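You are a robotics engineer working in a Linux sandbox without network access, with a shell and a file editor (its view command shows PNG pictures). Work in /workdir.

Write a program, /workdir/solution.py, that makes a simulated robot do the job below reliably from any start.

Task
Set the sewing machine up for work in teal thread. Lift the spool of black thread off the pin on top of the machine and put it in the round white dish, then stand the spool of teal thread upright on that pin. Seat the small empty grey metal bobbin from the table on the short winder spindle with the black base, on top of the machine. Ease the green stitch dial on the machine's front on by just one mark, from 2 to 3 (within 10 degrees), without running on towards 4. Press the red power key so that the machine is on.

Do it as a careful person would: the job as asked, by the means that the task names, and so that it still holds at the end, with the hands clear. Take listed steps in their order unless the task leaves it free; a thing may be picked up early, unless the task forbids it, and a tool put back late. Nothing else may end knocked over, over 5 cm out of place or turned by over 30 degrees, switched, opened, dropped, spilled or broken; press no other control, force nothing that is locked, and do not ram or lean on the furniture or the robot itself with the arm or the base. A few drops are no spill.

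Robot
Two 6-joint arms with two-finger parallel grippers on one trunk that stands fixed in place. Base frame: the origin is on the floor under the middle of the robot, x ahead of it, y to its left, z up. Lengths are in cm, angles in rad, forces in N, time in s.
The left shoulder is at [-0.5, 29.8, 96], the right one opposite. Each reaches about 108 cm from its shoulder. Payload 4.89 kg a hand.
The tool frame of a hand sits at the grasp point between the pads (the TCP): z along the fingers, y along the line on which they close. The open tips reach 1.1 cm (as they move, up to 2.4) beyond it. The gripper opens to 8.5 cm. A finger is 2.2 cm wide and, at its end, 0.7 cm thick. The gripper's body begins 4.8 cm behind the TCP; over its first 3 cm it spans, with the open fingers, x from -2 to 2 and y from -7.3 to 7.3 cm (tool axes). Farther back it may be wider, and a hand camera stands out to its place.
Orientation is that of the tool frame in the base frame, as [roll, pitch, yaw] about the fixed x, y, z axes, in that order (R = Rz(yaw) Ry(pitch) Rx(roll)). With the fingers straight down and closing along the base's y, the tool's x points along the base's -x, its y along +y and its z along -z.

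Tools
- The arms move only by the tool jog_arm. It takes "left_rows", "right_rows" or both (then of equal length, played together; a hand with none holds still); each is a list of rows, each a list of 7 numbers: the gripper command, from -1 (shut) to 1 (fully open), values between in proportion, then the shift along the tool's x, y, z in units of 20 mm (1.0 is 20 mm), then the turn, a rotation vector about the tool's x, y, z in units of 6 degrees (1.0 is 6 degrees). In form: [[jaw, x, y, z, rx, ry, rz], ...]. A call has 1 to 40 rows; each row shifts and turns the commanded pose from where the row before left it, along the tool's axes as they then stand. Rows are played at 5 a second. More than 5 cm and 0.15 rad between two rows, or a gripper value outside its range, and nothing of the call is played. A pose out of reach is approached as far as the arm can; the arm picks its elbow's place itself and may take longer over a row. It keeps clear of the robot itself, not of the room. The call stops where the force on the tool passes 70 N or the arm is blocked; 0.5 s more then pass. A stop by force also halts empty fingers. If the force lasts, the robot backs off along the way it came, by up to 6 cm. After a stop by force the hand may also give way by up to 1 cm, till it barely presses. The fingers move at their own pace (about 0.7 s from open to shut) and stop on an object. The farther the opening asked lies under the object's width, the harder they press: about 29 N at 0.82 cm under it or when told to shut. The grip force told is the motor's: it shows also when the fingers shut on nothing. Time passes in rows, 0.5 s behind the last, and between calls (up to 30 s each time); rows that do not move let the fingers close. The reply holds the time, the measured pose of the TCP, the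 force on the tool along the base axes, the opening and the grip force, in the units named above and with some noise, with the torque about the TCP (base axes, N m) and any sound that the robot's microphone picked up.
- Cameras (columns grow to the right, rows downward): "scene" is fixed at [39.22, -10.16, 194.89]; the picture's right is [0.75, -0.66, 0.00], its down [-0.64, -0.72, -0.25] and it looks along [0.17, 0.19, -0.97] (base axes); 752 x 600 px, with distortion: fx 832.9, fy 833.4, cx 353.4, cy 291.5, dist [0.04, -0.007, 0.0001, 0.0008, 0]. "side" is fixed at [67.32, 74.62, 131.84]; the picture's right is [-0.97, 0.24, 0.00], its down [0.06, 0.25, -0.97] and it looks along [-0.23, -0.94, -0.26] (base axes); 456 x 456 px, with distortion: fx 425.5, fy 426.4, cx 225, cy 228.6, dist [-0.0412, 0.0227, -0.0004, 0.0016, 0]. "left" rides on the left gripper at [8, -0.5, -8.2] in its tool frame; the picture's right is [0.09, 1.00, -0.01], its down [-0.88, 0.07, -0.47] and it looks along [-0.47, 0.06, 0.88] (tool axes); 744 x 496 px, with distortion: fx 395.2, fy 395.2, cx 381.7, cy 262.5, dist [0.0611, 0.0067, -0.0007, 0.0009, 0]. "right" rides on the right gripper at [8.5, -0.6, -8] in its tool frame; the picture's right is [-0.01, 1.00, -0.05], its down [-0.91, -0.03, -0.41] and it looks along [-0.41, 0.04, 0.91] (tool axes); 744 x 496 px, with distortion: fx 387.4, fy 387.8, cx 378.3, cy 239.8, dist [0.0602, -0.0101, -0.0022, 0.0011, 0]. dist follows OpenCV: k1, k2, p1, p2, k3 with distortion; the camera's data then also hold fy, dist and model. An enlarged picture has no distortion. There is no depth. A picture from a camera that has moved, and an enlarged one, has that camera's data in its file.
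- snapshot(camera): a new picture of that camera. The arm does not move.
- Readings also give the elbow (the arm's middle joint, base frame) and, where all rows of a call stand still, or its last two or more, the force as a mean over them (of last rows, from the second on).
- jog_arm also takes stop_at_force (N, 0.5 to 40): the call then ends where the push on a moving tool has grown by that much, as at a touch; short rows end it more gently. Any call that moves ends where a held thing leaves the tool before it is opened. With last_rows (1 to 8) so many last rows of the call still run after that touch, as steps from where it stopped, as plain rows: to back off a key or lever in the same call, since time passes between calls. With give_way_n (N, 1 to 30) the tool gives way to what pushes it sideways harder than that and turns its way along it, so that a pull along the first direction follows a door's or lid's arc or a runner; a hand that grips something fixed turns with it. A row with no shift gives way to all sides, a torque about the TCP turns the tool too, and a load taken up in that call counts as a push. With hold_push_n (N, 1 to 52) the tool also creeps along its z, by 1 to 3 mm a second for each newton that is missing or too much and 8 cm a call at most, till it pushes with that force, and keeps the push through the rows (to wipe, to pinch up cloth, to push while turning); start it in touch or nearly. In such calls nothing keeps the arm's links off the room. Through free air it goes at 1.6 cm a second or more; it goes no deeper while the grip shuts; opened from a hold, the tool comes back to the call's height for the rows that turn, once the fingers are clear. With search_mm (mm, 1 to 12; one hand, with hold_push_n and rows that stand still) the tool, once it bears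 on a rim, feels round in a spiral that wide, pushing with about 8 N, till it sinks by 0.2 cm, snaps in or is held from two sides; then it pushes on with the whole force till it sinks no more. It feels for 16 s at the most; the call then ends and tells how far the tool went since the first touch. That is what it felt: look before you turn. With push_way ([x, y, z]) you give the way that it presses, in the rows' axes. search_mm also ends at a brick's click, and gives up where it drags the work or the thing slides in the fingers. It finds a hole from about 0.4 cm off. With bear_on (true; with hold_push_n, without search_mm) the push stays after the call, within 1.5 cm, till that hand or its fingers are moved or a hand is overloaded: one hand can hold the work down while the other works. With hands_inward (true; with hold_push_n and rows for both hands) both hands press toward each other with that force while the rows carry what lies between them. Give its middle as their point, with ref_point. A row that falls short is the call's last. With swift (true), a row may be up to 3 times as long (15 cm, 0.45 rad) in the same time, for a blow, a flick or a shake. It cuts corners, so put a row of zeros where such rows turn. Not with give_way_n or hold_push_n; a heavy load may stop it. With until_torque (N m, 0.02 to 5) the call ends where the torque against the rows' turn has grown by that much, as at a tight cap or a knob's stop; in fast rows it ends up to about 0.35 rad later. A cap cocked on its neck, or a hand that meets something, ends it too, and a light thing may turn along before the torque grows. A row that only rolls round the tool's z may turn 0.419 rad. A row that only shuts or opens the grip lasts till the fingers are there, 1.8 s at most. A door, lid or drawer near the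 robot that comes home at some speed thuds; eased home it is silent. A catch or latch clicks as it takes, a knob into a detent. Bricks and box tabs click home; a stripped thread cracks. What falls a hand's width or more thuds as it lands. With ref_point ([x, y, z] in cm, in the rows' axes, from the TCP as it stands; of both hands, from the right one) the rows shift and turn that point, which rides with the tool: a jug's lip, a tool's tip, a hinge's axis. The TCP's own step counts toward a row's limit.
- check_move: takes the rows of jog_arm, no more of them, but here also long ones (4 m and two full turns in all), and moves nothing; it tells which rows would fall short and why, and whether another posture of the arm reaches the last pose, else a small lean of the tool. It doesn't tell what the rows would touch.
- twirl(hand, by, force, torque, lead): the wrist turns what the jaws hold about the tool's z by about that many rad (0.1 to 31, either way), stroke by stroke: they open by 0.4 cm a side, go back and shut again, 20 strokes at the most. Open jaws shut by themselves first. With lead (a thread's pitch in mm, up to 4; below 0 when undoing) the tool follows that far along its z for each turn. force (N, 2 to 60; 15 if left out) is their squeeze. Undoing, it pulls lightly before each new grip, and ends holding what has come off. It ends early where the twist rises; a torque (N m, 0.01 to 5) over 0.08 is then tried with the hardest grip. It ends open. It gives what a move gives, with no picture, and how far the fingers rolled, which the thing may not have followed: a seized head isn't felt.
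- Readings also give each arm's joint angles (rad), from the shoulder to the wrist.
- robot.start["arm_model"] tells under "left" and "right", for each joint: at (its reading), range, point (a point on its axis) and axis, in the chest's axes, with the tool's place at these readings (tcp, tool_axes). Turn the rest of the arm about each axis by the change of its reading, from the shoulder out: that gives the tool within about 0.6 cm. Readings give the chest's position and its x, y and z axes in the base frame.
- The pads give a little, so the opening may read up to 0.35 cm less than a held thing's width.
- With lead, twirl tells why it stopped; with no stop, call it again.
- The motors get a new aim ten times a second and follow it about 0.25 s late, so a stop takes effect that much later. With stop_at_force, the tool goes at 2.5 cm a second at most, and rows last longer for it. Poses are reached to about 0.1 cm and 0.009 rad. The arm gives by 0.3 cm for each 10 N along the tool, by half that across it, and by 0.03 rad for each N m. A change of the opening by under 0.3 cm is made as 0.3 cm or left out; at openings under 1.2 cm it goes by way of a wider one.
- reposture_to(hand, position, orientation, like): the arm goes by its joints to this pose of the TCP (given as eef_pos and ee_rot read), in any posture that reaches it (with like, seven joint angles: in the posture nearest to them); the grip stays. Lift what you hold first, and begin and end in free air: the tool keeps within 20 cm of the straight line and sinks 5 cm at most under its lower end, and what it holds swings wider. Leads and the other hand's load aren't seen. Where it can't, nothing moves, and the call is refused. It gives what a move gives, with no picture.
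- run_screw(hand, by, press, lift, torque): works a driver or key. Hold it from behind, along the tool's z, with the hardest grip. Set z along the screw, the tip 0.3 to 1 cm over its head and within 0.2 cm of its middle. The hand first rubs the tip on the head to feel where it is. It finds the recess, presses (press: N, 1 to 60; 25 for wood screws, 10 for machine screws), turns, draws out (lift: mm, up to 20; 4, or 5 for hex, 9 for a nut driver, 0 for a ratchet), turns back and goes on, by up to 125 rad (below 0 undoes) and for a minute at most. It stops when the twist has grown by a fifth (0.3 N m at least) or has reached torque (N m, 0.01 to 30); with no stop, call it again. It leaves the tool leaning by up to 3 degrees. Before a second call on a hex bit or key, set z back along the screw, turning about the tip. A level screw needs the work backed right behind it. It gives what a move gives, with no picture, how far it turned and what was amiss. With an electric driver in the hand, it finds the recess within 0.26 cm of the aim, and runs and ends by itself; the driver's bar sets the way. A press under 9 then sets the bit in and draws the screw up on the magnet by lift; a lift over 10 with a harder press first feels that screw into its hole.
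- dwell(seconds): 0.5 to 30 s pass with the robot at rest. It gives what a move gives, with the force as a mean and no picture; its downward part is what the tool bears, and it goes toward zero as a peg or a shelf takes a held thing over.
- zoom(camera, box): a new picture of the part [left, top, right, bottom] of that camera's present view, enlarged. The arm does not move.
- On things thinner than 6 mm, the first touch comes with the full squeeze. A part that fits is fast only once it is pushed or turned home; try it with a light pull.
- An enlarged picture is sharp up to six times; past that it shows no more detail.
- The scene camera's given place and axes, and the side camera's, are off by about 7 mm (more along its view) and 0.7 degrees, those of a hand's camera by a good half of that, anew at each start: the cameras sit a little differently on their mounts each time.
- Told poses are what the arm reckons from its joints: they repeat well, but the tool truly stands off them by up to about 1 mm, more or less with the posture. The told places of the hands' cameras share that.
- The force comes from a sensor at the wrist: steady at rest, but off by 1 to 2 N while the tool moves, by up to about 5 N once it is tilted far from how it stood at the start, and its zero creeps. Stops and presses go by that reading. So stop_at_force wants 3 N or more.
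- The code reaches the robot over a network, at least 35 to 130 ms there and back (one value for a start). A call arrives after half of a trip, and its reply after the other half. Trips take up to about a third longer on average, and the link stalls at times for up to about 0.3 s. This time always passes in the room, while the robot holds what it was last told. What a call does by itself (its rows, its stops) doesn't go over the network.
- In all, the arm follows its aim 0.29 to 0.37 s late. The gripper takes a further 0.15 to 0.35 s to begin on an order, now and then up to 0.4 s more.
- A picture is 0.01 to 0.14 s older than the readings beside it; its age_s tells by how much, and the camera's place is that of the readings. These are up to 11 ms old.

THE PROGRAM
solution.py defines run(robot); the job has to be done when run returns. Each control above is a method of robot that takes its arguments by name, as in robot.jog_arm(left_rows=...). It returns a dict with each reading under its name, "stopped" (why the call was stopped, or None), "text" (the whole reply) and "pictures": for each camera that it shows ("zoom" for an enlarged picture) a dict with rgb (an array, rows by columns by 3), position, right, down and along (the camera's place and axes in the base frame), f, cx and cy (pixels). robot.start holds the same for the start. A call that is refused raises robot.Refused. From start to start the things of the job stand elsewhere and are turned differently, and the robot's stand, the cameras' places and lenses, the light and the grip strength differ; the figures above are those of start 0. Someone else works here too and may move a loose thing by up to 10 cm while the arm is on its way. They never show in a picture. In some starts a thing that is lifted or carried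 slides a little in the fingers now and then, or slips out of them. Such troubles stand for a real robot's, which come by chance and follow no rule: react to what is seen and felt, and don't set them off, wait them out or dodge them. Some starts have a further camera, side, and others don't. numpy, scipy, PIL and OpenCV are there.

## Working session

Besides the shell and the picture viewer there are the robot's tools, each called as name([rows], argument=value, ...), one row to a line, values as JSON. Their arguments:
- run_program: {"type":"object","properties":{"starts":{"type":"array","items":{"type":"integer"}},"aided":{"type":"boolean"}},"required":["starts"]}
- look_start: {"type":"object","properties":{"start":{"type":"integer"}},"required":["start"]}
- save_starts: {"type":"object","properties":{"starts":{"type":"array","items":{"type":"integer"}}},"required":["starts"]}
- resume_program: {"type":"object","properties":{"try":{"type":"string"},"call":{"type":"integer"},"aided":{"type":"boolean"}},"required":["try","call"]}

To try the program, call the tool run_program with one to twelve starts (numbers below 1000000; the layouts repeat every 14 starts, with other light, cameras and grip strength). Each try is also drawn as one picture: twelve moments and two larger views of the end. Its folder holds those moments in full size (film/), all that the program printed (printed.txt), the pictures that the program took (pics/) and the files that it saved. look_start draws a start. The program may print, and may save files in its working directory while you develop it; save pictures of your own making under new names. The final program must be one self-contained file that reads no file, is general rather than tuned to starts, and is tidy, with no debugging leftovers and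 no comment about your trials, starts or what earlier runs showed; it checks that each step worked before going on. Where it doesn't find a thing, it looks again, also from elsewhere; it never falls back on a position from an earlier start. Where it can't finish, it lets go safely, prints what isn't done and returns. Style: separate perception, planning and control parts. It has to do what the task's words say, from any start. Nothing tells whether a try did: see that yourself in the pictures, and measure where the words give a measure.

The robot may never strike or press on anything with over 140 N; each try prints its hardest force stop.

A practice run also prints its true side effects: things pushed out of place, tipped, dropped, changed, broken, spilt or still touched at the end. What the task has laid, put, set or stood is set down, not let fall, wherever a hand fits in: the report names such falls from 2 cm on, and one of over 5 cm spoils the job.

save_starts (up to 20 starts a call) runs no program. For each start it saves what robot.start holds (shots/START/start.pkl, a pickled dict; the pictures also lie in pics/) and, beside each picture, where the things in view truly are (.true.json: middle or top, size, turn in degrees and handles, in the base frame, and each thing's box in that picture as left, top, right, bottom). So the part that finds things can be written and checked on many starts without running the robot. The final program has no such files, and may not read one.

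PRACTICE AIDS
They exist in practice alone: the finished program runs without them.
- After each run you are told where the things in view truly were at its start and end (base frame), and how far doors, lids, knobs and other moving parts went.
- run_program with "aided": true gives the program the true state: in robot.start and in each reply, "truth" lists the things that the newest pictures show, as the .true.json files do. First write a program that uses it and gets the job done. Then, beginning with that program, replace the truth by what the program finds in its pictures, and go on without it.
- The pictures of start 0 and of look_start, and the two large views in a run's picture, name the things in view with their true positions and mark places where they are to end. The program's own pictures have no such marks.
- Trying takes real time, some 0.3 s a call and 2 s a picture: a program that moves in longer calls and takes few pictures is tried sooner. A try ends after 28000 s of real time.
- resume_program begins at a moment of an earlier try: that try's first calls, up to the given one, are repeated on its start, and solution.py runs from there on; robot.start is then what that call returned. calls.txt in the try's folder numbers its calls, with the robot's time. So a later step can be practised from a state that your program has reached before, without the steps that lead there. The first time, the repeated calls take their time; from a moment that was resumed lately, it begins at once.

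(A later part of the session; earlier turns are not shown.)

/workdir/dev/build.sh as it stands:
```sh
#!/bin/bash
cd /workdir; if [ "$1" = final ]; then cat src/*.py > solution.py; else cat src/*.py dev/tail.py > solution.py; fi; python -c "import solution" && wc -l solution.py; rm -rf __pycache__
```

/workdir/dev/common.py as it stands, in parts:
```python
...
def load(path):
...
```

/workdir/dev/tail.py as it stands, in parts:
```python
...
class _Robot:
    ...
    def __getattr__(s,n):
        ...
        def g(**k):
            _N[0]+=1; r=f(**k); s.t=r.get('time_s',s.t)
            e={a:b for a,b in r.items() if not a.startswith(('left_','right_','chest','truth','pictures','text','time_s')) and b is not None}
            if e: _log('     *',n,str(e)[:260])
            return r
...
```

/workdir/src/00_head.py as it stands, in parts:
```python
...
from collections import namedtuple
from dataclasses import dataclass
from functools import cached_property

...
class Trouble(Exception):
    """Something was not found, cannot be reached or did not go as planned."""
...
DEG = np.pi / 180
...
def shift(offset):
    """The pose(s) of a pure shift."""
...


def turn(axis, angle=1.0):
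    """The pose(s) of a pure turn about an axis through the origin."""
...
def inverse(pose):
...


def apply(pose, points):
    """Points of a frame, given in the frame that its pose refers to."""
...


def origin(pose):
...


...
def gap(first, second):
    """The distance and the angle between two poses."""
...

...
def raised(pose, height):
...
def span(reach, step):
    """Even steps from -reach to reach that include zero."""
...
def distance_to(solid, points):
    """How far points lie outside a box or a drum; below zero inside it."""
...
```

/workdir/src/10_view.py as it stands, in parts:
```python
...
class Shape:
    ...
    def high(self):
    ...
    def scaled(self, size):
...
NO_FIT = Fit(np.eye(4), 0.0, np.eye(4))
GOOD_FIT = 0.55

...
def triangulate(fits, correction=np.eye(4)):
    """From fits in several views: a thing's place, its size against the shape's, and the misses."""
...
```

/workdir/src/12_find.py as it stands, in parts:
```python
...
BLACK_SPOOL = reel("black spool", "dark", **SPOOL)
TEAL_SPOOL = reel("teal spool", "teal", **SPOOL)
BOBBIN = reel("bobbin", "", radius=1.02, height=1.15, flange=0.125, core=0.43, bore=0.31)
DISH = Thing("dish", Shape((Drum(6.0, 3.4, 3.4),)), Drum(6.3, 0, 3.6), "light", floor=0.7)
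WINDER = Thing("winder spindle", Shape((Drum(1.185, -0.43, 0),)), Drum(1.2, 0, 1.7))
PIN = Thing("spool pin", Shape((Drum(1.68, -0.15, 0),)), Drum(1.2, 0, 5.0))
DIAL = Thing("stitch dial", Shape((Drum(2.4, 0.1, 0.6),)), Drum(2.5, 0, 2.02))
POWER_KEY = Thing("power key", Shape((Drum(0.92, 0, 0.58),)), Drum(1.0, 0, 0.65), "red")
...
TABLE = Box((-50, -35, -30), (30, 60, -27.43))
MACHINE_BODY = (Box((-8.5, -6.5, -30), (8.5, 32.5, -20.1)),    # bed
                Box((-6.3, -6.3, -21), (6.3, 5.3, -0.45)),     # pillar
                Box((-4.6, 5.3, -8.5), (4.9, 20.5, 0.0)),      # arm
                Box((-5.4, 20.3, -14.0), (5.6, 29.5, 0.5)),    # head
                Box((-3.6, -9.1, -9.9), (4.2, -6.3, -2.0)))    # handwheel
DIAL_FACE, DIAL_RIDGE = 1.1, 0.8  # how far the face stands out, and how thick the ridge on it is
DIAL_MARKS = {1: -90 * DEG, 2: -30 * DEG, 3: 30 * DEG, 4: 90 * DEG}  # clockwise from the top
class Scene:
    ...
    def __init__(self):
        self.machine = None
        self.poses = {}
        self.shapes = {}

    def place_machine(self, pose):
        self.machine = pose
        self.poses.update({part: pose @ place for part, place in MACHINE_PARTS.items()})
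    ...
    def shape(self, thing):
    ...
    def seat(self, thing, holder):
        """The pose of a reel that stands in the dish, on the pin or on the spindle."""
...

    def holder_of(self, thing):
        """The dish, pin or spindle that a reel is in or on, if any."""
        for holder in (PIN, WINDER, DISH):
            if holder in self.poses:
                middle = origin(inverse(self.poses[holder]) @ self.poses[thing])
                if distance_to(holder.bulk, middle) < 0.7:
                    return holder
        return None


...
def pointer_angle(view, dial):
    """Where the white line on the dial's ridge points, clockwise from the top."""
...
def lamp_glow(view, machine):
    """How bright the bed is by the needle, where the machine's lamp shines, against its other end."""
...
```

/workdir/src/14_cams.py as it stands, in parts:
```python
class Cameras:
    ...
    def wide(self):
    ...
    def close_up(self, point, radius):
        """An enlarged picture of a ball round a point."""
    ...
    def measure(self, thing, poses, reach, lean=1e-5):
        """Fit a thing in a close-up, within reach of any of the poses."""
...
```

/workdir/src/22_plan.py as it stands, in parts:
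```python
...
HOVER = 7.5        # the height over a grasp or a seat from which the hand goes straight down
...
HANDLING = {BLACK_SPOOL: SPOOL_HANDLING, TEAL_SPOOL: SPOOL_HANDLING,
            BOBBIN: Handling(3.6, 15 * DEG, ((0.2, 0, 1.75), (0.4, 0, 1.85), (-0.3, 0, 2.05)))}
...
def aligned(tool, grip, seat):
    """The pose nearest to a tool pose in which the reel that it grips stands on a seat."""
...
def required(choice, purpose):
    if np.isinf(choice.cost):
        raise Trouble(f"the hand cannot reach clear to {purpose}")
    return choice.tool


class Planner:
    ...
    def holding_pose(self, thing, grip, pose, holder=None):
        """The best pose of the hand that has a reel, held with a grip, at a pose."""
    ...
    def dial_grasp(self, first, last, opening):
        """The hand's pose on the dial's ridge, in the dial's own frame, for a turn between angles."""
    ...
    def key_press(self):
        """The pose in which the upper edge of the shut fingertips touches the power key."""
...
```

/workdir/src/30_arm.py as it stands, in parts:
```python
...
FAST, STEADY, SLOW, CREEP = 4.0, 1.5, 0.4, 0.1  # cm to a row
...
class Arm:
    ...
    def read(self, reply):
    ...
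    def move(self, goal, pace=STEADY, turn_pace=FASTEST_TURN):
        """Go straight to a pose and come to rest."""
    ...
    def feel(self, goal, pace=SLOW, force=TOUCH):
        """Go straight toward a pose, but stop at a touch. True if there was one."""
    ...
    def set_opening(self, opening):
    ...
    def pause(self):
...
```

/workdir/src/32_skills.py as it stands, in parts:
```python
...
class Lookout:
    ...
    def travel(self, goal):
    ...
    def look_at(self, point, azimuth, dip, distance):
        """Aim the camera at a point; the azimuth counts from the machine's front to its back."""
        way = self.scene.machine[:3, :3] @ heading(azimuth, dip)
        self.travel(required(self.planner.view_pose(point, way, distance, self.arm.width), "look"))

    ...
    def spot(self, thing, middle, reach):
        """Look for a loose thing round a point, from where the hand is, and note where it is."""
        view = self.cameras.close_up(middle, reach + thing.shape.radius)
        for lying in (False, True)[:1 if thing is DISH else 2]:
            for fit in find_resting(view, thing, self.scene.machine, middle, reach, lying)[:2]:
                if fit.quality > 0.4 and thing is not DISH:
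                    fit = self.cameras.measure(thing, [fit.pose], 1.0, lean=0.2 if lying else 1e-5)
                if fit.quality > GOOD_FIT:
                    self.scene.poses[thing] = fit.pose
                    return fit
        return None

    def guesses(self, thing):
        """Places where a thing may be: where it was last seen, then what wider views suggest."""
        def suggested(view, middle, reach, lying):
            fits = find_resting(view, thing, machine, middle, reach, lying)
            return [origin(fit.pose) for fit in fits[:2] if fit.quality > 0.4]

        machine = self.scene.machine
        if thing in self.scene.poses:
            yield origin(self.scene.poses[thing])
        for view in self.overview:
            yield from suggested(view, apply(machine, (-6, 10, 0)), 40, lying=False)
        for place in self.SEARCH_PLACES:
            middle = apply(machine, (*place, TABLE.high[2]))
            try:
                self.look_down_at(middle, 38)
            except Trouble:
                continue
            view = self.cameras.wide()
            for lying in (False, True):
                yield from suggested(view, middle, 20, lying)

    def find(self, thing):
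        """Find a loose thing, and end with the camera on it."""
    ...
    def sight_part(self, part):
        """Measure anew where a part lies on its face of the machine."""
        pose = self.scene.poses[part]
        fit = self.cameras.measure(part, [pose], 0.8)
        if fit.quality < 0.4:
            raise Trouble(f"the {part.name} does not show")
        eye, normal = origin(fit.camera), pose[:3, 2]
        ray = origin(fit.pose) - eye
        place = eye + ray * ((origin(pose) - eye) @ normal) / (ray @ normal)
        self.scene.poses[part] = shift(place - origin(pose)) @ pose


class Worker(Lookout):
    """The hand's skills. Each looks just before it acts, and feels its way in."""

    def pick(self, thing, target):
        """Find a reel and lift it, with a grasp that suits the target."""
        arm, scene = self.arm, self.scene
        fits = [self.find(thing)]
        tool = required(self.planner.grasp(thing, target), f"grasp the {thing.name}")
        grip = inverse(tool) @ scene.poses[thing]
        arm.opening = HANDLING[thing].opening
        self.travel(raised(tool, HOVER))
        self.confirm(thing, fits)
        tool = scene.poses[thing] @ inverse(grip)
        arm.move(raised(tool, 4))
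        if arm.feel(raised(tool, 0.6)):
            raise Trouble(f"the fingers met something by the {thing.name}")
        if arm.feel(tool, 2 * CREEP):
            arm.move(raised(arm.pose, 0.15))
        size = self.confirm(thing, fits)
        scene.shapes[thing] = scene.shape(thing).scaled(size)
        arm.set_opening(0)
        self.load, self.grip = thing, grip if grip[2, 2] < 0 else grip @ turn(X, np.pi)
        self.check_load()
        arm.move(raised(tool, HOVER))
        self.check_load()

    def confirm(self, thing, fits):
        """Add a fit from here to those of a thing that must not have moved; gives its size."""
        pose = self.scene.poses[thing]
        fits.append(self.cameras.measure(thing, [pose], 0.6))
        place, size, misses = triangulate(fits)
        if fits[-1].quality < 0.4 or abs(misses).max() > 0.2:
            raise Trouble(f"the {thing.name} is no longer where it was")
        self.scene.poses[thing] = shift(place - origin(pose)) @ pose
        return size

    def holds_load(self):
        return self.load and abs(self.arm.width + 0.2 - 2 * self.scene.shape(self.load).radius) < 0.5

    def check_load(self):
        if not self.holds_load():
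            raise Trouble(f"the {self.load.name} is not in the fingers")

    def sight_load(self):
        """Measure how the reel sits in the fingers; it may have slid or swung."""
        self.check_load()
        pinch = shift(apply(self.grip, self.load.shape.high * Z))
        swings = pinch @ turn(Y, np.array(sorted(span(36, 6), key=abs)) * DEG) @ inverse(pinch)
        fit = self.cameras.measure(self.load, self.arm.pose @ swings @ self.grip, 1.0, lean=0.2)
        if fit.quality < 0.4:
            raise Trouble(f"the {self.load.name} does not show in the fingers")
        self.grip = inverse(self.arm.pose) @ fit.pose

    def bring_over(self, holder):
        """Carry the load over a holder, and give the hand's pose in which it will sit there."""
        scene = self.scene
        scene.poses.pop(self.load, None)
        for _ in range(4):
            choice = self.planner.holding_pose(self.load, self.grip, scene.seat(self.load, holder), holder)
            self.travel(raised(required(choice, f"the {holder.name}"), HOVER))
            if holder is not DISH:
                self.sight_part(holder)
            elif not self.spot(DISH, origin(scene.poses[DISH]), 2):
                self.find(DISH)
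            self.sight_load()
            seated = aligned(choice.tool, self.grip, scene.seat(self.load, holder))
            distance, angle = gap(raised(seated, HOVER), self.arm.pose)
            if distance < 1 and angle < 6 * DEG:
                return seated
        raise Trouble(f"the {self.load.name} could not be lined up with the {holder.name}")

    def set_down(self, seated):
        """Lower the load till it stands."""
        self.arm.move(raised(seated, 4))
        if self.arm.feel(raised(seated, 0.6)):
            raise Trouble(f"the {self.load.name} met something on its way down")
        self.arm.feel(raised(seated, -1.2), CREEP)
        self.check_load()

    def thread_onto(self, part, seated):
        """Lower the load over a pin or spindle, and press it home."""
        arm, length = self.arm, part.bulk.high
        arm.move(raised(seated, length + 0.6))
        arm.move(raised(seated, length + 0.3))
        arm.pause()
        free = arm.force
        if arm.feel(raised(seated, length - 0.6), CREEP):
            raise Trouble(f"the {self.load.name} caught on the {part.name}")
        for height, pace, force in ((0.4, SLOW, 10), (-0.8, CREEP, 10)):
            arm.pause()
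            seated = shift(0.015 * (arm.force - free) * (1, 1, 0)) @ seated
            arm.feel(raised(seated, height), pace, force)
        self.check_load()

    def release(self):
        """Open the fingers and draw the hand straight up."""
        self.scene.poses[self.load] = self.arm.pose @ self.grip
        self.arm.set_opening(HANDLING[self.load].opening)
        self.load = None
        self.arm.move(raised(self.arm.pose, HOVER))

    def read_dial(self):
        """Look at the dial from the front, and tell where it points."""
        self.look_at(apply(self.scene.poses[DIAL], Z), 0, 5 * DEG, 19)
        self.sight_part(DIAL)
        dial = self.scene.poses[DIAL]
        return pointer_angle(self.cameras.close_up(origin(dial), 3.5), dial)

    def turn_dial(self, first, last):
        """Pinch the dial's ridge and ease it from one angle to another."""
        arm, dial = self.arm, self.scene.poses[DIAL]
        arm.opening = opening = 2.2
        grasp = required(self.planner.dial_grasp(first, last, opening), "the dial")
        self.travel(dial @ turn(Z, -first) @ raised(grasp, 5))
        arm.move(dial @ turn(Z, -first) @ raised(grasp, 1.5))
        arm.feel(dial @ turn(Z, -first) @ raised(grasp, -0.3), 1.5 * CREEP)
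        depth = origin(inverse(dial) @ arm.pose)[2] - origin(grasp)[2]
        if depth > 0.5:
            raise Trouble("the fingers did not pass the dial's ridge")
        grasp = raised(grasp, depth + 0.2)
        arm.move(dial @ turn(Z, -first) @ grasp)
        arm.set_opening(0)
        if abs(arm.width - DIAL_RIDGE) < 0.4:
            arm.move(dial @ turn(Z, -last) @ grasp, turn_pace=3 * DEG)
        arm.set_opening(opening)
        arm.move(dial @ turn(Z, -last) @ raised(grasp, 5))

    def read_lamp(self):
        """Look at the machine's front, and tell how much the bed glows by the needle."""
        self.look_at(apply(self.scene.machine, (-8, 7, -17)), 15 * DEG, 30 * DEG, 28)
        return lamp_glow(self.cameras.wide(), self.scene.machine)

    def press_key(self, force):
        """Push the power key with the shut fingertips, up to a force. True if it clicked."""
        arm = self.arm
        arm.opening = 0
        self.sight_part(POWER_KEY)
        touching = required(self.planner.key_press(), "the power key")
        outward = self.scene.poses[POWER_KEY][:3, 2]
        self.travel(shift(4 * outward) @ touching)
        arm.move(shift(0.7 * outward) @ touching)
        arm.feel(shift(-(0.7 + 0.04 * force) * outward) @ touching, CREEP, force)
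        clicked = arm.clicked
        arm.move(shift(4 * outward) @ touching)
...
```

View /workdir/runs/008_start0/fits1.jpg

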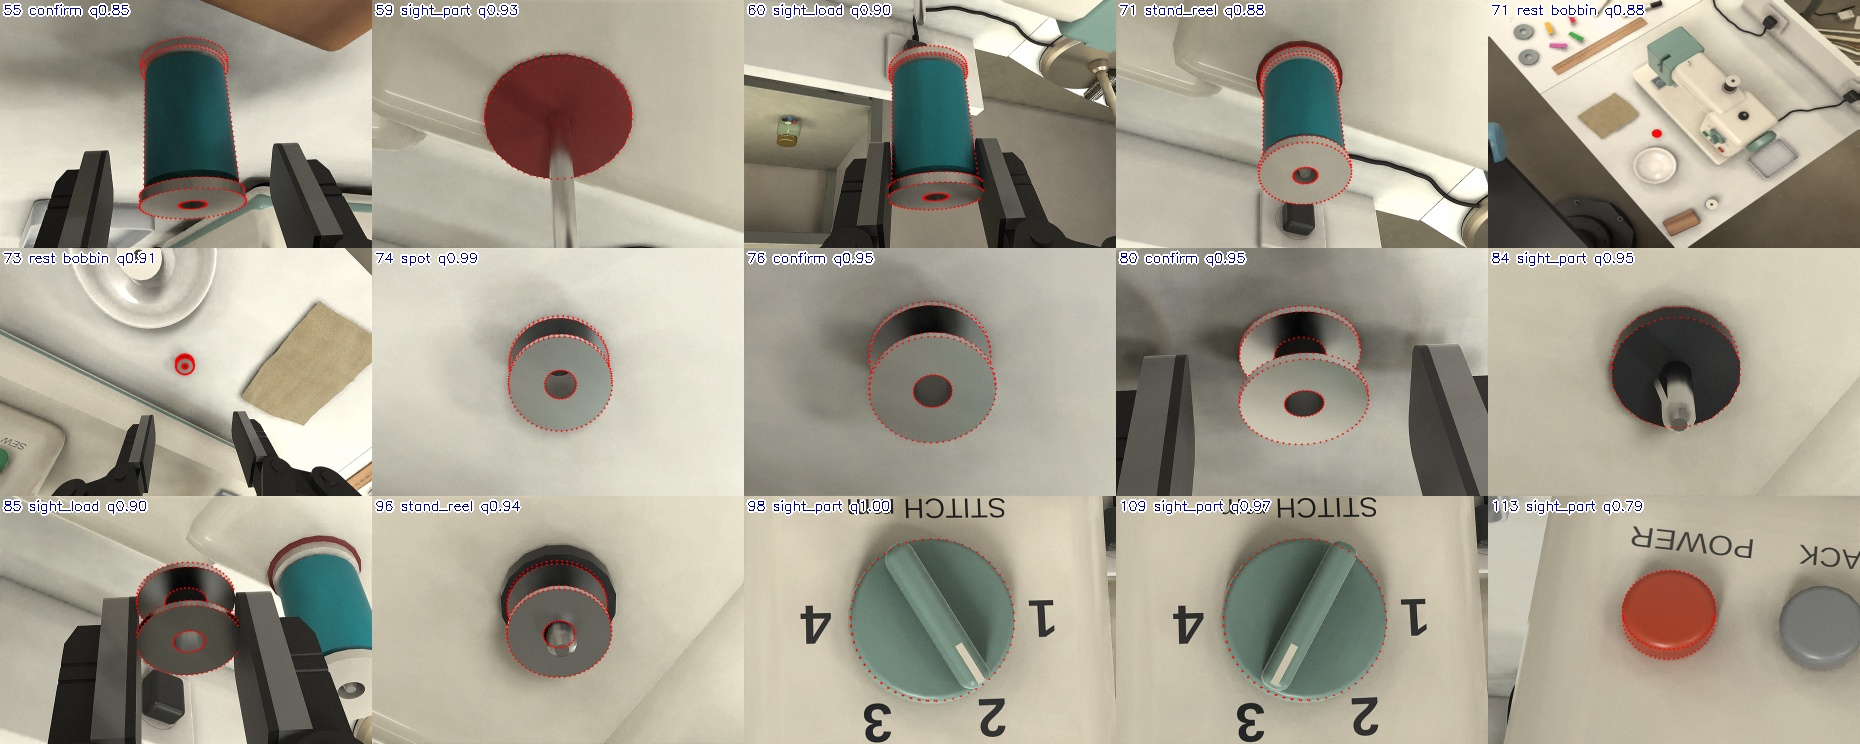

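```bash
cd /workdir && python - <<'EOF'
p='src/00_head.py'; s=open(p).read()
s=s.replace("from dataclasses","from contextlib import contextmanager, suppress\nfrom dataclasses").replace("from functools import cached_property","from functools import cached_property, partial")
open(p,'w').write(s)

p='src/12_find.py'; s=open(p).read()
s=s.replace('''        self.shapes = {}

''','''        self.shapes = {}
        self.hints = {}  # where to look first for things whose poses are no longer known

''')
s=s.replace('''    def holder_of(self, thing):''','''    def is_seated(self, thing, holder):
        pose = self.poses[thing]
        x, y, z = origin(pose - self.seat(thing, holder))
        play, slack = (2.0, 0.5) if holder is DISH else (0.3, 0.15)
        return np.hypot(x, y) < play and abs(z) < slack and abs(pose[2, 2]) > np.cos(10 * DEG)

    def lose(self, thing, point):
        """Forget a thing's pose, but note the spot under the point where it last was."""
        spot = apply(inverse(self.machine), point)
        tops = [box.high[2] for box in MACHINE_BODY
                if box.high[2] < spot[2] and distance_to(box, np.append(spot[:2], box.high[2])) <= 0]
        self.hints[thing] = apply(self.machine, (*spot[:2], max(tops, default=TABLE.high[2]) + 1))
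        self.poses.pop(thing, None)

    def holder_of(self, thing):''')
open(p,'w').write(s)

p='src/32_skills.py'; s=open(p).read()
s=s.replace('''        if thing in self.scene.poses:
            yield origin(self.scene.poses[thing])
''','''        if thing in self.scene.poses:
            yield origin(self.scene.poses[thing])
        elif thing in self.scene.hints:
            yield self.scene.hints[thing]
''')
a=s.index("class Worker(Lookout):")
s=s[:a]+'''class Worker(Lookout):
    """The hand's skills. Each looks just before it acts, and feels its way in."""

    @contextmanager
    def leaving_by(self, pose):
        """However the close work in it ends, the hand then goes straight to a clear pose."""
        try:
            yield
        finally:
            self.arm.move(pose)

    def pick(self, thing, first_fit, target):
        """Lift a reel that has just been found, with a grasp that suits its target."""
        arm, scene, fits = self.arm, self.scene, [first_fit]
        tool = required(self.planner.grasp(thing, target), f"the {thing.name}")
        grip = inverse(tool) @ scene.poses[thing]
        arm.opening = HANDLING[thing].opening
        self.travel(raised(tool, HOVER))
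        self.confirm(thing, fits)
        tool = scene.poses[thing] @ inverse(grip)
        with self.leaving_by(raised(tool, HOVER)):
            arm.move(raised(tool, 4))
            if arm.feel(raised(tool, 0.6)):
                raise Trouble(f"the fingers met something by the {thing.name}")
            if arm.feel(tool, 2 * CREEP):
                arm.move(raised(arm.pose, 0.15))
            scene.shapes[thing] = scene.shape(thing).scaled(self.confirm(thing, fits))
            arm.set_opening(0)
            self.load, self.grip = thing, grip if grip[2, 2] < 0 else grip @ turn(X, np.pi)
            del scene.poses[thing]
            self.check_load()
        self.check_load()

    def confirm(self, thing, fits):
        """Add a fit from here to those of a thing that must not have moved; gives its size."""
        pose = self.scene.poses[thing]
        fits.append(self.cameras.measure(thing, [pose], 0.6))
        place, size, misses = triangulate(fits)
        if fits[-1].quality < FAIR_FIT or abs(misses).max() > 0.2:
            raise Trouble(f"the {thing.name} is no longer where it was")
        self.scene.poses[thing] = shift(place - origin(pose)) @ pose
        return size

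    def check_load(self):
        """Make sure that the fingers are as far apart as the load is wide, or else open them."""
        thing = self.load
        if thing and abs(self.arm.width + 0.2 - 2 * self.scene.shape(thing).radius) > 0.5:
            self.release()
            self.scene.lose(thing, origin(self.scene.poses[thing]))
            raise Trouble(f"the {thing.name} is not in the fingers")

    def release(self):
        self.scene.poses[self.load] = self.arm.pose @ self.grip
        self.arm.set_opening(HANDLING[self.load].opening)
        self.load = None

    def sight_load(self):
        """Measure how the reel sits in the fingers; it may have slid or swung."""
        self.check_load()
        pinch = shift(apply(self.grip, self.load.shape.high * Z))
        swings = pinch @ turn(Y, np.array(sorted(span(36, 6), key=abs)) * DEG) @ inverse(pinch)
        fit = self.cameras.measure(self.load, self.arm.pose @ swings @ self.grip, 1.0, lean=0.2)
        if fit.quality < FAIR_FIT:
            raise Trouble(f"the {self.load.name} does not show in the fingers")
        self.grip = inverse(self.arm.pose) @ fit.pose

    def bring_over(self, holder):
        """Carry the load over a holder, and give the hand's pose in which it will sit there."""
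        scene = self.scene
        for _ in range(4):
            choice = self.planner.holding_pose(self.load, self.grip, scene.seat(self.load, holder), holder)
            self.travel(raised(required(choice, f"the {holder.name}"), HOVER))
            if holder is not DISH:
                self.sight_part(holder)
            elif not self.spot(DISH, origin(scene.poses[DISH]), 2):
                self.find(DISH)
            self.sight_load()
            seated = aligned(choice.tool, self.grip, scene.seat(self.load, holder))
            distance, angle = gap(raised(seated, HOVER), self.arm.pose)
            if distance < 1 and angle < 6 * DEG:
                return seated
        raise Trouble(f"the {self.load.name} could not be lined up with the {holder.name}")

    def place(self, holder):
        """Stand the load in the dish or on a pin, let go, and look how it sits."""
        thing, seated = self.load, self.bring_over(holder)
        with self.leaving_by(raised(seated, HOVER)):
            if holder is DISH:
                self.set_down(seated)
            else:
                self.thread_onto(holder, seated)
            self.release()
        fit = self.cameras.measure(thing, [self.scene.poses[thing]], 1.0, lean=0.2)
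        if fit.quality < FAIR_FIT or holder is DISH and not self.spot(DISH, origin(fit.pose), 3):
            raise Trouble(f"the {thing.name} does not show where it was put")
        self.scene.poses[thing] = fit.pose

    def set_down(self, seated):
        """Lower the load till it stands."""
        self.arm.move(raised(seated, 4))
        if self.arm.feel(raised(seated, 0.6)):
            raise Trouble(f"the {self.load.name} met something on its way down")
        self.arm.feel(raised(seated, -1.2), CREEP)
        self.check_load()

    def thread_onto(self, part, seated):
        """Lower the load over a pin or spindle, and press it home."""
        arm, length = self.arm, part.bulk.high
        arm.move(raised(seated, length + 0.6))
        arm.move(raised(seated, length + 0.3))
        arm.pause()
        free = arm.force
        if arm.feel(raised(seated, length - 0.6), CREEP):
            raise Trouble(f"the {self.load.name} caught on the {part.name}")
        for height, pace, force in ((0.4, SLOW, 10), (-0.8, CREEP, 10)):
            arm.pause()
            seated = shift(0.015 * (arm.force - free) * (1, 1, 0)) @ seated
            arm.feel(raised(seated, height), pace, force)
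        self.check_load()

    def read_dial(self):
        """Look at the dial from the front, and tell where it points."""
        self.look_at(apply(self.scene.poses[DIAL], Z), 0, 5 * DEG, 19)
        self.sight_part(DIAL)
        dial = self.scene.poses[DIAL]
        return pointer_angle(self.cameras.close_up(origin(dial), 3.5), dial)

    def turn_dial(self, first, last):
        """Pinch the dial's ridge and ease it from one angle to another."""
        def pose_at(angle, distance):
            return self.scene.poses[DIAL] @ turn(Z, -angle) @ raised(grasp, distance)

        arm = self.arm
        arm.opening = opening = 2.2
        grasp = required(self.planner.dial_grasp(first, last, opening), "the dial")
        self.travel(pose_at(first, 5))
        try:
            arm.move(pose_at(first, 1.5))
            arm.feel(pose_at(first, -0.2), 1.5 * CREEP)
            distance = origin(inverse(self.scene.poses[DIAL]) @ arm.pose - grasp)[2] + 0.2
            if distance > 0.6:
                raise Trouble("the fingers did not pass the dial's ridge")
            arm.move(pose_at(first, distance))
            arm.set_opening(0)
            if abs(arm.width - DIAL_RIDGE) > 0.4:
                raise Trouble("the fingers missed the dial's ridge")
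            arm.move(pose_at(last, distance), turn_pace=3 * DEG)
        finally:
            arm.set_opening(opening)
            arm.move(shift(5 * self.scene.poses[DIAL][:3, 2]) @ arm.pose)

    def read_lamp(self):
        """Look at the machine's front, and tell how much the bed glows by the needle."""
        self.look_at(apply(self.scene.machine, (-8, 7, -17)), 15 * DEG, 30 * DEG, 28)
        return lamp_glow(self.cameras.wide(), self.scene.machine)

    def press_key(self, force):
        """Push the power key with the shut fingertips, up to a force. True if it clicked."""
        arm = self.arm
        arm.opening = 0
        self.sight_part(POWER_KEY)
        touching = required(self.planner.key_press(), "the power key")
        outward = self.scene.poses[POWER_KEY][:3, 2]
        self.travel(shift(4 * outward) @ touching)
        with self.leaving_by(arm.pose):
            arm.move(shift(0.7 * outward) @ touching)
            arm.feel(shift(-(0.7 + 0.04 * force) * outward) @ touching, CREEP, force)
            return arm.clicked

    def withdraw(self):
        """Set down what the hand may still hold, and take the hand aside."""
        self.travel(self.rests[self.arm])


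'''
s=s.replace("fit.quality > 0.4","fit.quality > FAIR_FIT").replace("fit.quality < 0.4","fit.quality < FAIR_FIT").replace('self.arm.width), "look")','self.arm.width), "a place to look from")')
open(p,'w').write(s)
p='src/10_view.py'; s=open(p).read(); s=s.replace("GOOD_FIT = 0.55","GOOD_FIT, FAIR_FIT = 0.55, 0.4"); open(p,'w').write(s)
p='src/22_plan.py'; s=open(p).read(); s=s.replace("cannot reach clear to {purpose}","cannot get to {purpose}"); open(p,'w').write(s)
p='dev/tail.py'; s=open(p).read()
s=s.replace("'text','time_s')) and b is not None}","'text','time_s','right joints','left joints','taken')) and b is not None and 'times;' not in a}").replace("str(e)[:260]","{a:str(b)[:90] for a,b in e.items()}")
open(p,'w').write(s)
EOF
cat > src/40_job.py <<'EOF'
# =============================================================================
# The job
# =============================================================================

GOES_AT_A_STEP = 8


def stand_reel(worker, thing, holder):
    if not worker.load:
        if holder is DISH:
            worker.find(DISH)
        fit = worker.find(thing)
        if worker.scene.is_seated(thing, holder):
            return
        worker.pick(thing, fit, holder)
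    worker.place(holder)
    if not worker.scene.is_seated(thing, holder):
        raise Trouble(f"the {thing.name} does not sit right")


def set_dial(worker, mark):
    tolerance = 4 * DEG
    angle = worker.read_dial()
    if abs(angle - DIAL_MARKS[mark]) > tolerance:
        worker.turn_dial(angle, DIAL_MARKS[mark])
        if abs(worker.read_dial() - DIAL_MARKS[mark]) > tolerance:
            raise Trouble(f"the dial does not point at {mark}")


def switch_on(worker):
    """Press the key, each time more firmly, till the machine's lamp lights."""
    clear_change = 1.06
    glow = worker.read_lamp()
    for force in (8, 16, 28, 42):
        clicked = worker.press_key(force)
        before, glow = glow, worker.read_lamp()
        if glow > (before / clear_change if clicked else before * clear_change):
            return
    raise Trouble("the machine did not come on")


def persist(worker, step):
    """Repeat a step, from whatever state the last go left, till its own check passes."""
    for remaining in reversed(range(GOES_AT_A_STEP)):
        try:
            return step()
        except Trouble as trouble:
            with suppress(Trouble):
                worker.check_load()
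            if not remaining:
                raise
            print(f"Trying again: {trouble}.")


def run(robot):
    worker = Worker(robot)
    steps = {"find the machine": worker.survey,
             "put the black spool in the dish": partial(stand_reel, worker, BLACK_SPOOL, DISH),
             "stand the teal spool on the pin": partial(stand_reel, worker, TEAL_SPOOL, PIN),
             "seat the bobbin on the winder": partial(stand_reel, worker, BOBBIN, WINDER),
             "turn the stitch dial to 3": partial(set_dial, worker, 3),
             "switch the machine on": partial(switch_on, worker)}
    try:
        for name in list(steps):
            persist(worker, steps[name])
            del steps[name]
        print("The machine is set up and on.")
    except Trouble as trouble:
        print(f"Giving up: {trouble}. Not done: {'; '.join(steps)}.")
    worker.withdraw()
EOF
dev/build.sh
```

```text
1518 solution.py
```

run_program(starts=[1,2,3,4,7,8])

```text
start 1: the program ran to its end; ended at 205 s after 123 calls; force stops 0; side effects: none; picture: runs/009_start1/film.png
truly, at the start (base frame, cm): spool of thread middle [71.4, 8.6, 110.9], turned -93.0 degrees; sorting dish top [51.9, 1.4, 81.6], turned 82.0 degrees; spool of thread middle [38.7, -4.0, 83.3], turned 79.0 degrees; spool pin top [71.4, 8.6, 108.4], turned -93.0 degrees; empty bobbin middle [37.8, 16.2, 81.4], turned -46.0 degrees; bobbin winder spindle top [68.5, 0.7, 108.3], turned -93.0 degrees; stitch length dial middle [61.5, 0.8, 101.6], turned to -30.0 degrees (shut -90.0, open 90.0); sewing machine power key middle [61.7, -2.3, 93.0], slid to -0.0 (shut 0.0, open 0.3); bobbin winder middle [68.5, 0.7, 108.3], slid to 0.0 (shut 0.0, open 1.2); handwheel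 middle [68.5, -7.0, 102.3], turned to -0.0 degrees (shut 0.0, open 360.0); take-up lever middle [65.6, 24.6, 106.4], slid to 0.01 (shut 0.0, open 5.0)
truly, at the end (base frame, cm): spool of thread middle [52.3, 1.7, 84.1], turned -93.0 degrees; sorting dish top [51.9, 1.4, 81.6], turned 82.0 degrees; spool of thread middle [71.4, 8.7, 110.9], turned 79.0 degrees; spool pin top [71.4, 8.6, 108.4], turned -93.0 degrees; empty bobbin middle [68.5, 0.7, 108.8], turned -66.0 degrees; bobbin winder spindle top [68.5, 0.7, 108.3], turned -93.0 degrees; stitch length dial middle [61.5, 0.8, 101.6], turned to 30.4 degrees (shut -90.0, open 90.0); sewing machine power key middle [61.7, -2.3, 93.0], slid to -0.0 (shut 0.0, open 0.3); take-up lever middle [65.6, 24.6, 106.4], slid to 0.01 (shut 0.0, open 5.0)
truly, parts that move: stitch length dial turns from -90 (shut) to 90 (open) degrees: -30 at the start, -31.4 to 30.4 on the way, 30.4 at the end; sewing machine power key slides from 0 (shut) to 3 (open) mm: -0 at the start, -0 to 2.4 on the way, -0 at the end; bobbin winder slides from 0 (shut) to 12 (open) mm: 0 at the start, 0 to 0 on the way, 0 at the end; handwheel turns from 0 (shut) to 360 (open) degrees: -0 at the start, -0 to -0 on the way, -0 at the end; take-up lever slides from 0 (shut) to 50 (open) mm: 0.1 at the start, 0.1 to 0.1 on the way, 0.1 at the end; reverse key slides from 0 (shut) to 3 (open) mm: -0 at the start, -0 to -0 on the way, -0 at the end; sew key slides from 0 (shut) to 3 (open) mm: -0 at the start, -0 to -0 on the way, -0 at the end; spring catch of the winder spindle slides from 0 (shut) to 2 (open) mm: 0 at the start, 0 to 0 on the way, 0 at the end
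The machine is set up and on.
calls 123 time 204.7 cpu 26

start 2: the program ran to its end; ended at 227 s after 125 calls; force stops 0; side effects: none; picture: runs/009_start2/film.png
truly, at the start (base frame, cm): spool of thread middle [76.7, 7.5, 109.8], turned -92.0 degrees; sorting dish top [48.4, -0.5, 80.4], turned -44.0 degrees; spool of thread middle [59.0, -16.6, 82.2], turned -80.0 degrees; spool pin top [76.7, 7.5, 107.3], turned -92.0 degrees; empty bobbin middle [42.0, 14.1, 80.3], turned -33.0 degrees; bobbin winder spindle top [74.0, -0.4, 107.1], turned -92.0 degrees; stitch length dial middle [67.0, -0.5, 100.5], turned to -30.0 degrees (shut -90.0, open 90.0); sewing machine power key middle [67.3, -3.6, 91.9], slid to -0.0 (shut 0.0, open 0.3); bobbin winder middle [74.0, -0.4, 107.1], slid to 0.0 (shut 0.0, open 1.2); handwheel middle [74.1, -8.2, 101.2], turned to -0.0 degrees (shut 0.0, open 360.0)
truly, at the end (base frame, cm): spool of thread middle [48.3, -0.5, 82.9], turned -88.0 degrees; sorting dish top [48.4, -0.5, 80.4], turned -44.0 degrees; spool of thread middle [76.7, 7.5, 109.8], turned -59.0 degrees; spool pin top [76.7, 7.5, 107.3], turned -92.0 degrees; empty bobbin middle [74.0, -0.5, 107.7], turned -53.0 degrees; bobbin winder spindle top [74.0, -0.4, 107.1], turned -92.0 degrees; stitch length dial middle [67.0, -0.5, 100.5], turned to 30.2 degrees (shut -90.0, open 90.0); sewing machine power key middle [67.3, -3.6, 91.9], slid to -0.0 (shut 0.0, open 0.3)
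truly, parts that move: stitch length dial turns from -90 (shut) to 90 (open) degrees: -30 at the start, -30.1 to 30.2 on the way, 30.2 at the end; sewing machine power key slides from 0 (shut) to 3 (open) mm: -0 at the start, -0 to 2.4 on the way, -0 at the end; bobbin winder slides from 0 (shut) to 12 (open) mm: 0 at the start, 0 to 0.1 on the way, 0.1 at the end; handwheel turns from 0 (shut) to 360 (open) degrees: -0 at the start, -0 to -0 on the way, -0 at the end; take-up lever slides from 0 (shut) to 50 (open) mm: 0.1 at the start, 0.1 to 0.1 on the way, 0.1 at the end; reverse key slides from 0 (shut) to 3 (open) mm: -0 at the start, -0 to -0 on the way, -0 at the end; sew key slides from 0 (shut) to 3 (open) mm: -0 at the start, -0 to -0 on the way, -0 at the end; presser foot lever turns from 0 (shut) to 50 (open) degrees: -0 at the start, -0 to -0 on the way, -0 at the end
The machine is set up and on.
calls 125 time 227.0 cpu 29

start 3: the program ran to its end; ended at 214 s after 125 calls; force stops 0; side effects: none; picture: runs/009_start3/film.png
truly, at the start (base frame, cm): spool of thread middle [73.2, 5.2, 109.8], turned -91.0 degrees; sorting dish top [46.2, -2.1, 80.4], turned -52.0 degrees; spool of thread middle [55.0, -19.6, 82.2], turned 19.0 degrees; spool pin top [73.2, 5.2, 107.3], turned -91.0 degrees; empty bobbin middle [52.0, 11.3, 80.2], turned 161.0 degrees; bobbin winder spindle top [70.5, -2.7, 107.1], turned -91.0 degrees; stitch length dial middle [63.5, -2.8, 100.4], turned to -30.0 degrees (shut -90.0, open 90.0); sewing machine power key middle [63.8, -5.9, 91.8], slid to -0.0 (shut 0.0, open 0.3); take-up lever middle [67.0, 21.0, 105.2], slid to 0.01 (shut 0.0, open 5.0); bobbin winder middle [70.5, -2.7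, 107.1], slid to 0.0 (shut 0.0, open 1.2); handwheel middle [70.7, -10.5, 101.1], turned to -0.0 degrees (shut 0.0, open 360.0)
truly, at the end (base frame, cm): spool of thread middle [46.3, -2.0, 82.9], turned -81.0 degrees; sorting dish top [46.2, -2.1, 80.4], turned -52.0 degrees; spool of thread middle [73.1, 5.2, 109.8], turned 41.0 degrees; spool pin top [73.2, 5.2, 107.3], turned -91.0 degrees; empty bobbin middle [70.5, -2.8, 107.7], turned 149.0 degrees; bobbin winder spindle top [70.5, -2.7, 107.1], turned -91.0 degrees; stitch length dial middle [63.5, -2.8, 100.4], turned to 30.2 degrees (shut -90.0, open 90.0); sewing machine power key middle [63.8, -5.9, 91.8], slid to -0.0 (shut 0.0, open 0.3)
truly, parts that move: stitch length dial turns from -90 (shut) to 90 (open) degrees: -30 at the start, -30.3 to 30.2 on the way, 30.2 at the end; sewing machine power key slides from 0 (shut) to 3 (open) mm: -0 at the start, -0 to 2 on the way, -0 at the end; take-up lever slides from 0 (shut) to 50 (open) mm: 0.1 at the start, 0.1 to 0.1 on the way, 0.1 at the end; bobbin winder slides from 0 (shut) to 12 (open) mm: 0 at the start, 0 to 0 on the way, 0 at the end; handwheel turns from 0 (shut) to 360 (open) degrees: -0 at the start, -0 to -0 on the way, 0 at the end; reverse key slides from 0 (shut) to 3 (open) mm: -0 at the start, -0 to -0 on the way, -0 at the end; sew key slides from 0 (shut) to 3 (open) mm: -0 at the start, -0 to -0 on the way, -0 at the end; presser foot lever turns from 0 (shut) to 50 (open) degrees: -0 at the start, -0 to -0 on the way, -0 at the end
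The machine is set up and on.
calls 125 time 213.9 cpu 28

start 4: the program ran to its end; ended at 227 s after 123 calls; force stops 0; side effects: none; picture: runs/009_start4/film.png
truly, at the start (base frame, cm): spool of thread middle [71.8, 4.7, 109.3], turned -97.0 degrees; sorting dish top [49.5, -1.2, 79.9], turned -111.0 degrees; spool of thread middle [79.9, -5.0, 81.7], turned 121.0 degrees; spool pin top [71.8, 4.7, 106.8], turned -97.0 degrees; empty bobbin middle [41.4, 14.1, 79.8], turned 119.0 degrees; bobbin winder spindle top [68.3, -2.9, 106.7], turned -97.0 degrees; stitch length dial middle [61.4, -2.3, 100.0], turned to -30.0 degrees (shut -90.0, open 90.0); sewing machine power key middle [61.3, -5.4, 91.4], slid to -0.0 (shut 0.0, open 0.3); bobbin winder middle [68.3, -2.9, 106.7], slid to 0.0 (shut 0.0, open 1.2); handwheel middle [67.7, -10.6, 100.7], turned to -0.0 degrees (shut 0.0, open 360.0); take-up lever middle [67.2, 21.1, 104.8], slid to 0.01 (shut 0.0, open 5.0)
truly, at the end (base frame, cm): spool of thread middle [49.8, -0.9, 82.4], turned -102.0 degrees; sorting dish top [49.5, -1.2, 79.9], turned -111.0 degrees; spool of thread middle [71.8, 4.7, 109.3], turned 17.0 degrees; spool pin top [71.8, 4.7, 106.8], turned -97.0 degrees; empty bobbin middle [68.3, -2.9, 107.2], turned 99.0 degrees; bobbin winder spindle top [68.3, -2.9, 106.7], turned -97.0 degrees; stitch length dial middle [61.4, -2.3, 100.0], turned to 30.3 degrees (shut -90.0, open 90.0); sewing machine power key middle [61.3, -5.4, 91.4], slid to -0.0 (shut 0.0, open 0.3)
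truly, parts that move: stitch length dial turns from -90 (shut) to 90 (open) degrees: -30 at the start, -30.1 to 30.3 on the way, 30.3 at the end; sewing machine power key slides from 0 (shut) to 3 (open) mm: -0 at the start, -0 to 2.5 on the way, -0 at the end; bobbin winder slides from 0 (shut) to 12 (open) mm: 0 at the start, 0 to 0 on the way, 0 at the end; handwheel turns from 0 (shut) to 360 (open) degrees: -0 at the start, -0 to -0 on the way, -0 at the end; take-up lever slides from 0 (shut) to 50 (open) mm: 0.1 at the start, 0.1 to 0.1 on the way, 0.1 at the end; reverse key slides from 0 (shut) to 3 (open) mm: -0 at the start, -0 to -0 on the way, -0 at the end; sew key slides from 0 (shut) to 3 (open) mm: -0 at the start, -0 to -0 on the way, -0 at the end; spring catch of the winder spindle slides from 0 (shut) to 2 (open) mm: 0 at the start, 0 to 1.2 on the way, 1 at the end
The machine is set up and on.
calls 123 time 227.2 cpu 23

start 7: the program ran to its end; ended at 205 s after 121 calls; force stops 0; side effects: none; picture: runs/009_start7/film.png
truly, at the start (base frame, cm): spool of thread middle [61.3, 3.7, 110.2], turned -91.0 degrees; sorting dish top [35.5, -0.8, 80.8], turned 72.0 degrees; spool of thread middle [45.5, -5.4, 82.6], turned 137.0 degrees; spool pin top [61.3, 3.7, 107.7], turned -91.0 degrees; empty bobbin middle [27.9, 6.3, 80.7], turned 16.0 degrees; bobbin winder spindle top [58.7, -4.2, 107.5], turned -91.0 degrees; stitch length dial middle [51.7, -4.3, 100.9], turned to -30.0 degrees (shut -90.0, open 90.0); sewing machine power key middle [52.0, -7.5, 92.3], slid to -0.0 (shut 0.0, open 0.3); take-up lever middle [55.0, 19.5, 105.7], slid to 0.01 (shut 0.0, open 5.0); bobbin winder middle [58.7, -4.2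, 107.5], slid to 0.0 (shut 0.0, open 1.2); handwheel middle [58.9, -11.9, 101.6], turned to -0.0 degrees (shut 0.0, open 360.0); sew key middle [52.1, -1.3, 92.3], slid to -0.0 (shut 0.0, open 0.3); sewing machine middle [58.8, 8.8, 96.4], turned -91.0 degrees; reverse key middle [52.1, -4.3, 92.3], slid to -0.0 (shut 0.0, open 0.3)
truly, at the end (base frame, cm): spool of thread middle [35.6, -0.7, 83.3], turned -80.0 degrees; sorting dish top [35.5, -0.8, 80.8], turned 72.0 degrees; spool of thread middle [61.3, 3.7, 110.2], turned 148.0 degrees; spool pin top [61.3, 3.7, 107.7], turned -91.0 degrees; empty bobbin middle [58.7, -4.3, 108.1], turned 68.0 degrees; bobbin winder spindle top [58.7, -4.2, 107.5], turned -91.0 degrees; stitch length dial middle [51.7, -4.4, 100.9], turned to 29.8 degrees (shut -90.0, open 90.0); sewing machine power key middle [52.0, -7.5, 92.3], slid to -0.0 (shut 0.0, open 0.3); take-up lever middle [55.0, 19.5, 105.7], slid to 0.01 (shut 0.0, open 5.0)
truly, parts that move: stitch length dial turns from -90 (shut) to 90 (open) degrees: -30 at the start, -30.7 to 29.8 on the way, 29.8 at the end; sewing machine power key slides from 0 (shut) to 3 (open) mm: -0 at the start, -0 to 2.3 on the way, -0 at the end; take-up lever slides from 0 (shut) to 50 (open) mm: 0.1 at the start, 0.1 to 0.1 on the way, 0.1 at the end; bobbin winder slides from 0 (shut) to 12 (open) mm: 0 at the start, 0 to 0 on the way, 0 at the end; handwheel turns from 0 (shut) to 360 (open) degrees: -0 at the start, -0 to -0 on the way, 0 at the end; sew key slides from 0 (shut) to 3 (open) mm: -0 at the start, -0 to -0 on the way, -0 at the end; reverse key slides from 0 (shut) to 3 (open) mm: -0 at the start, -0 to -0 on the way, -0 at the end; spring catch of the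 winder spindle slides from 0 (shut) to 2 (open) mm: 0 at the start, 0 to 0 on the way, 0 at the end
The machine is set up and on.
calls 121 time 204.9 cpu 24

start 8: the program ran to its end; ended at 216 s after 129 calls; force stops 0; side effects: none; picture: runs/009_start8/film.png
truly, at the start (base frame, cm): spool of thread middle [70.2, 19.0, 110.7], turned -83.0 degrees; sorting dish top [40.6, 6.4, 81.3], turned 64.0 degrees; spool of thread middle [51.7, -5.0, 83.1], turned -176.0 degrees; spool pin top [70.2, 19.0, 108.2], turned -83.0 degrees; empty bobbin middle [49.5, 18.0, 81.2], turned -105.0 degrees; bobbin winder spindle top [68.6, 10.8, 108.0], turned -83.0 degrees; stitch length dial middle [61.7, 9.7, 101.4], turned to -30.0 degrees (shut -90.0, open 90.0); sewing machine power key middle [62.5, 6.7, 92.8], slid to -0.0 (shut 0.0, open 0.3); take-up lever middle [61.8, 33.8, 106.2], slid to 0.01 (shut 0.0, open 5.0); bobbin winder middle [68.6, 10.8, 108.0], slid to 0.0 (shut 0.0, open 1.2); presser foot lever middle [68.0, 28.8, 95.1], turned to -0.0 degrees (shut 0.0, open 50.0); sewing machine middle [67.1, 23.7, 96.9], turned -83.0 degrees; bobbin cover middle [60.9, 35.0, 87.7], slid to 0.0 (shut 0.0, open 3.8); presser foot middle [66.7, 35.7, 90.0], slid to -0.0 (shut 0.0, open 1.3)
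truly, at the end (base frame, cm): spool of thread middle [40.5, 6.4, 83.8], turned -81.0 degrees; sorting dish top [40.6, 6.4, 81.3], turned 64.0 degrees; spool of thread middle [70.1, 18.9, 110.7], turned -158.0 degrees; spool pin top [70.2, 19.0, 108.2], turned -83.0 degrees; empty bobbin middle [68.7, 10.6, 108.6], turned -84.0 degrees; bobbin winder spindle top [68.7, 10.7, 108.0], turned -83.0 degrees; stitch length dial middle [61.8, 9.7, 101.4], turned to 30.3 degrees (shut -90.0, open 90.0); sewing machine power key middle [62.5, 6.7, 92.8], slid to -0.0 (shut 0.0, open 0.3); take-up lever middle [61.8, 33.8, 106.2], slid to 0.01 (shut 0.0, open 5.0)
truly, parts that move: stitch length dial turns from -90 (shut) to 90 (open) degrees: -30 at the start, -31 to 30.3 on the way, 30.3 at the end; sewing machine power key slides from 0 (shut) to 3 (open) mm: -0 at the start, -0 to 2.5 on the way, -0 at the end; take-up lever slides from 0 (shut) to 50 (open) mm: 0.1 at the start, 0.1 to 0.1 on the way, 0.1 at the end; bobbin winder slides from 0 (shut) to 12 (open) mm: 0 at the start, 0 to 0.9 on the way, 0.9 at the end; presser foot lever turns from 0 (shut) to 50 (open) degrees: -0 at the start, -0 to -0 on the way, -0 at the end; bobbin cover slides from 0 (shut) to 38 (open) mm: 0 at the start, 0 to 0 on the way, 0 at the end; presser foot slides from 0 (shut) to 13 (open) mm: -0 at the start, -0 to -0 on the way, -0 at the end; handwheel turns from 0 (shut) to 360 (open) degrees: -0 at the start, -0 to -0 on the way, -0 at the end
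Trying again: the bobbin caught on the winder spindle.
The machine is set up and on.
calls 129 time 215.5 cpu 23
```

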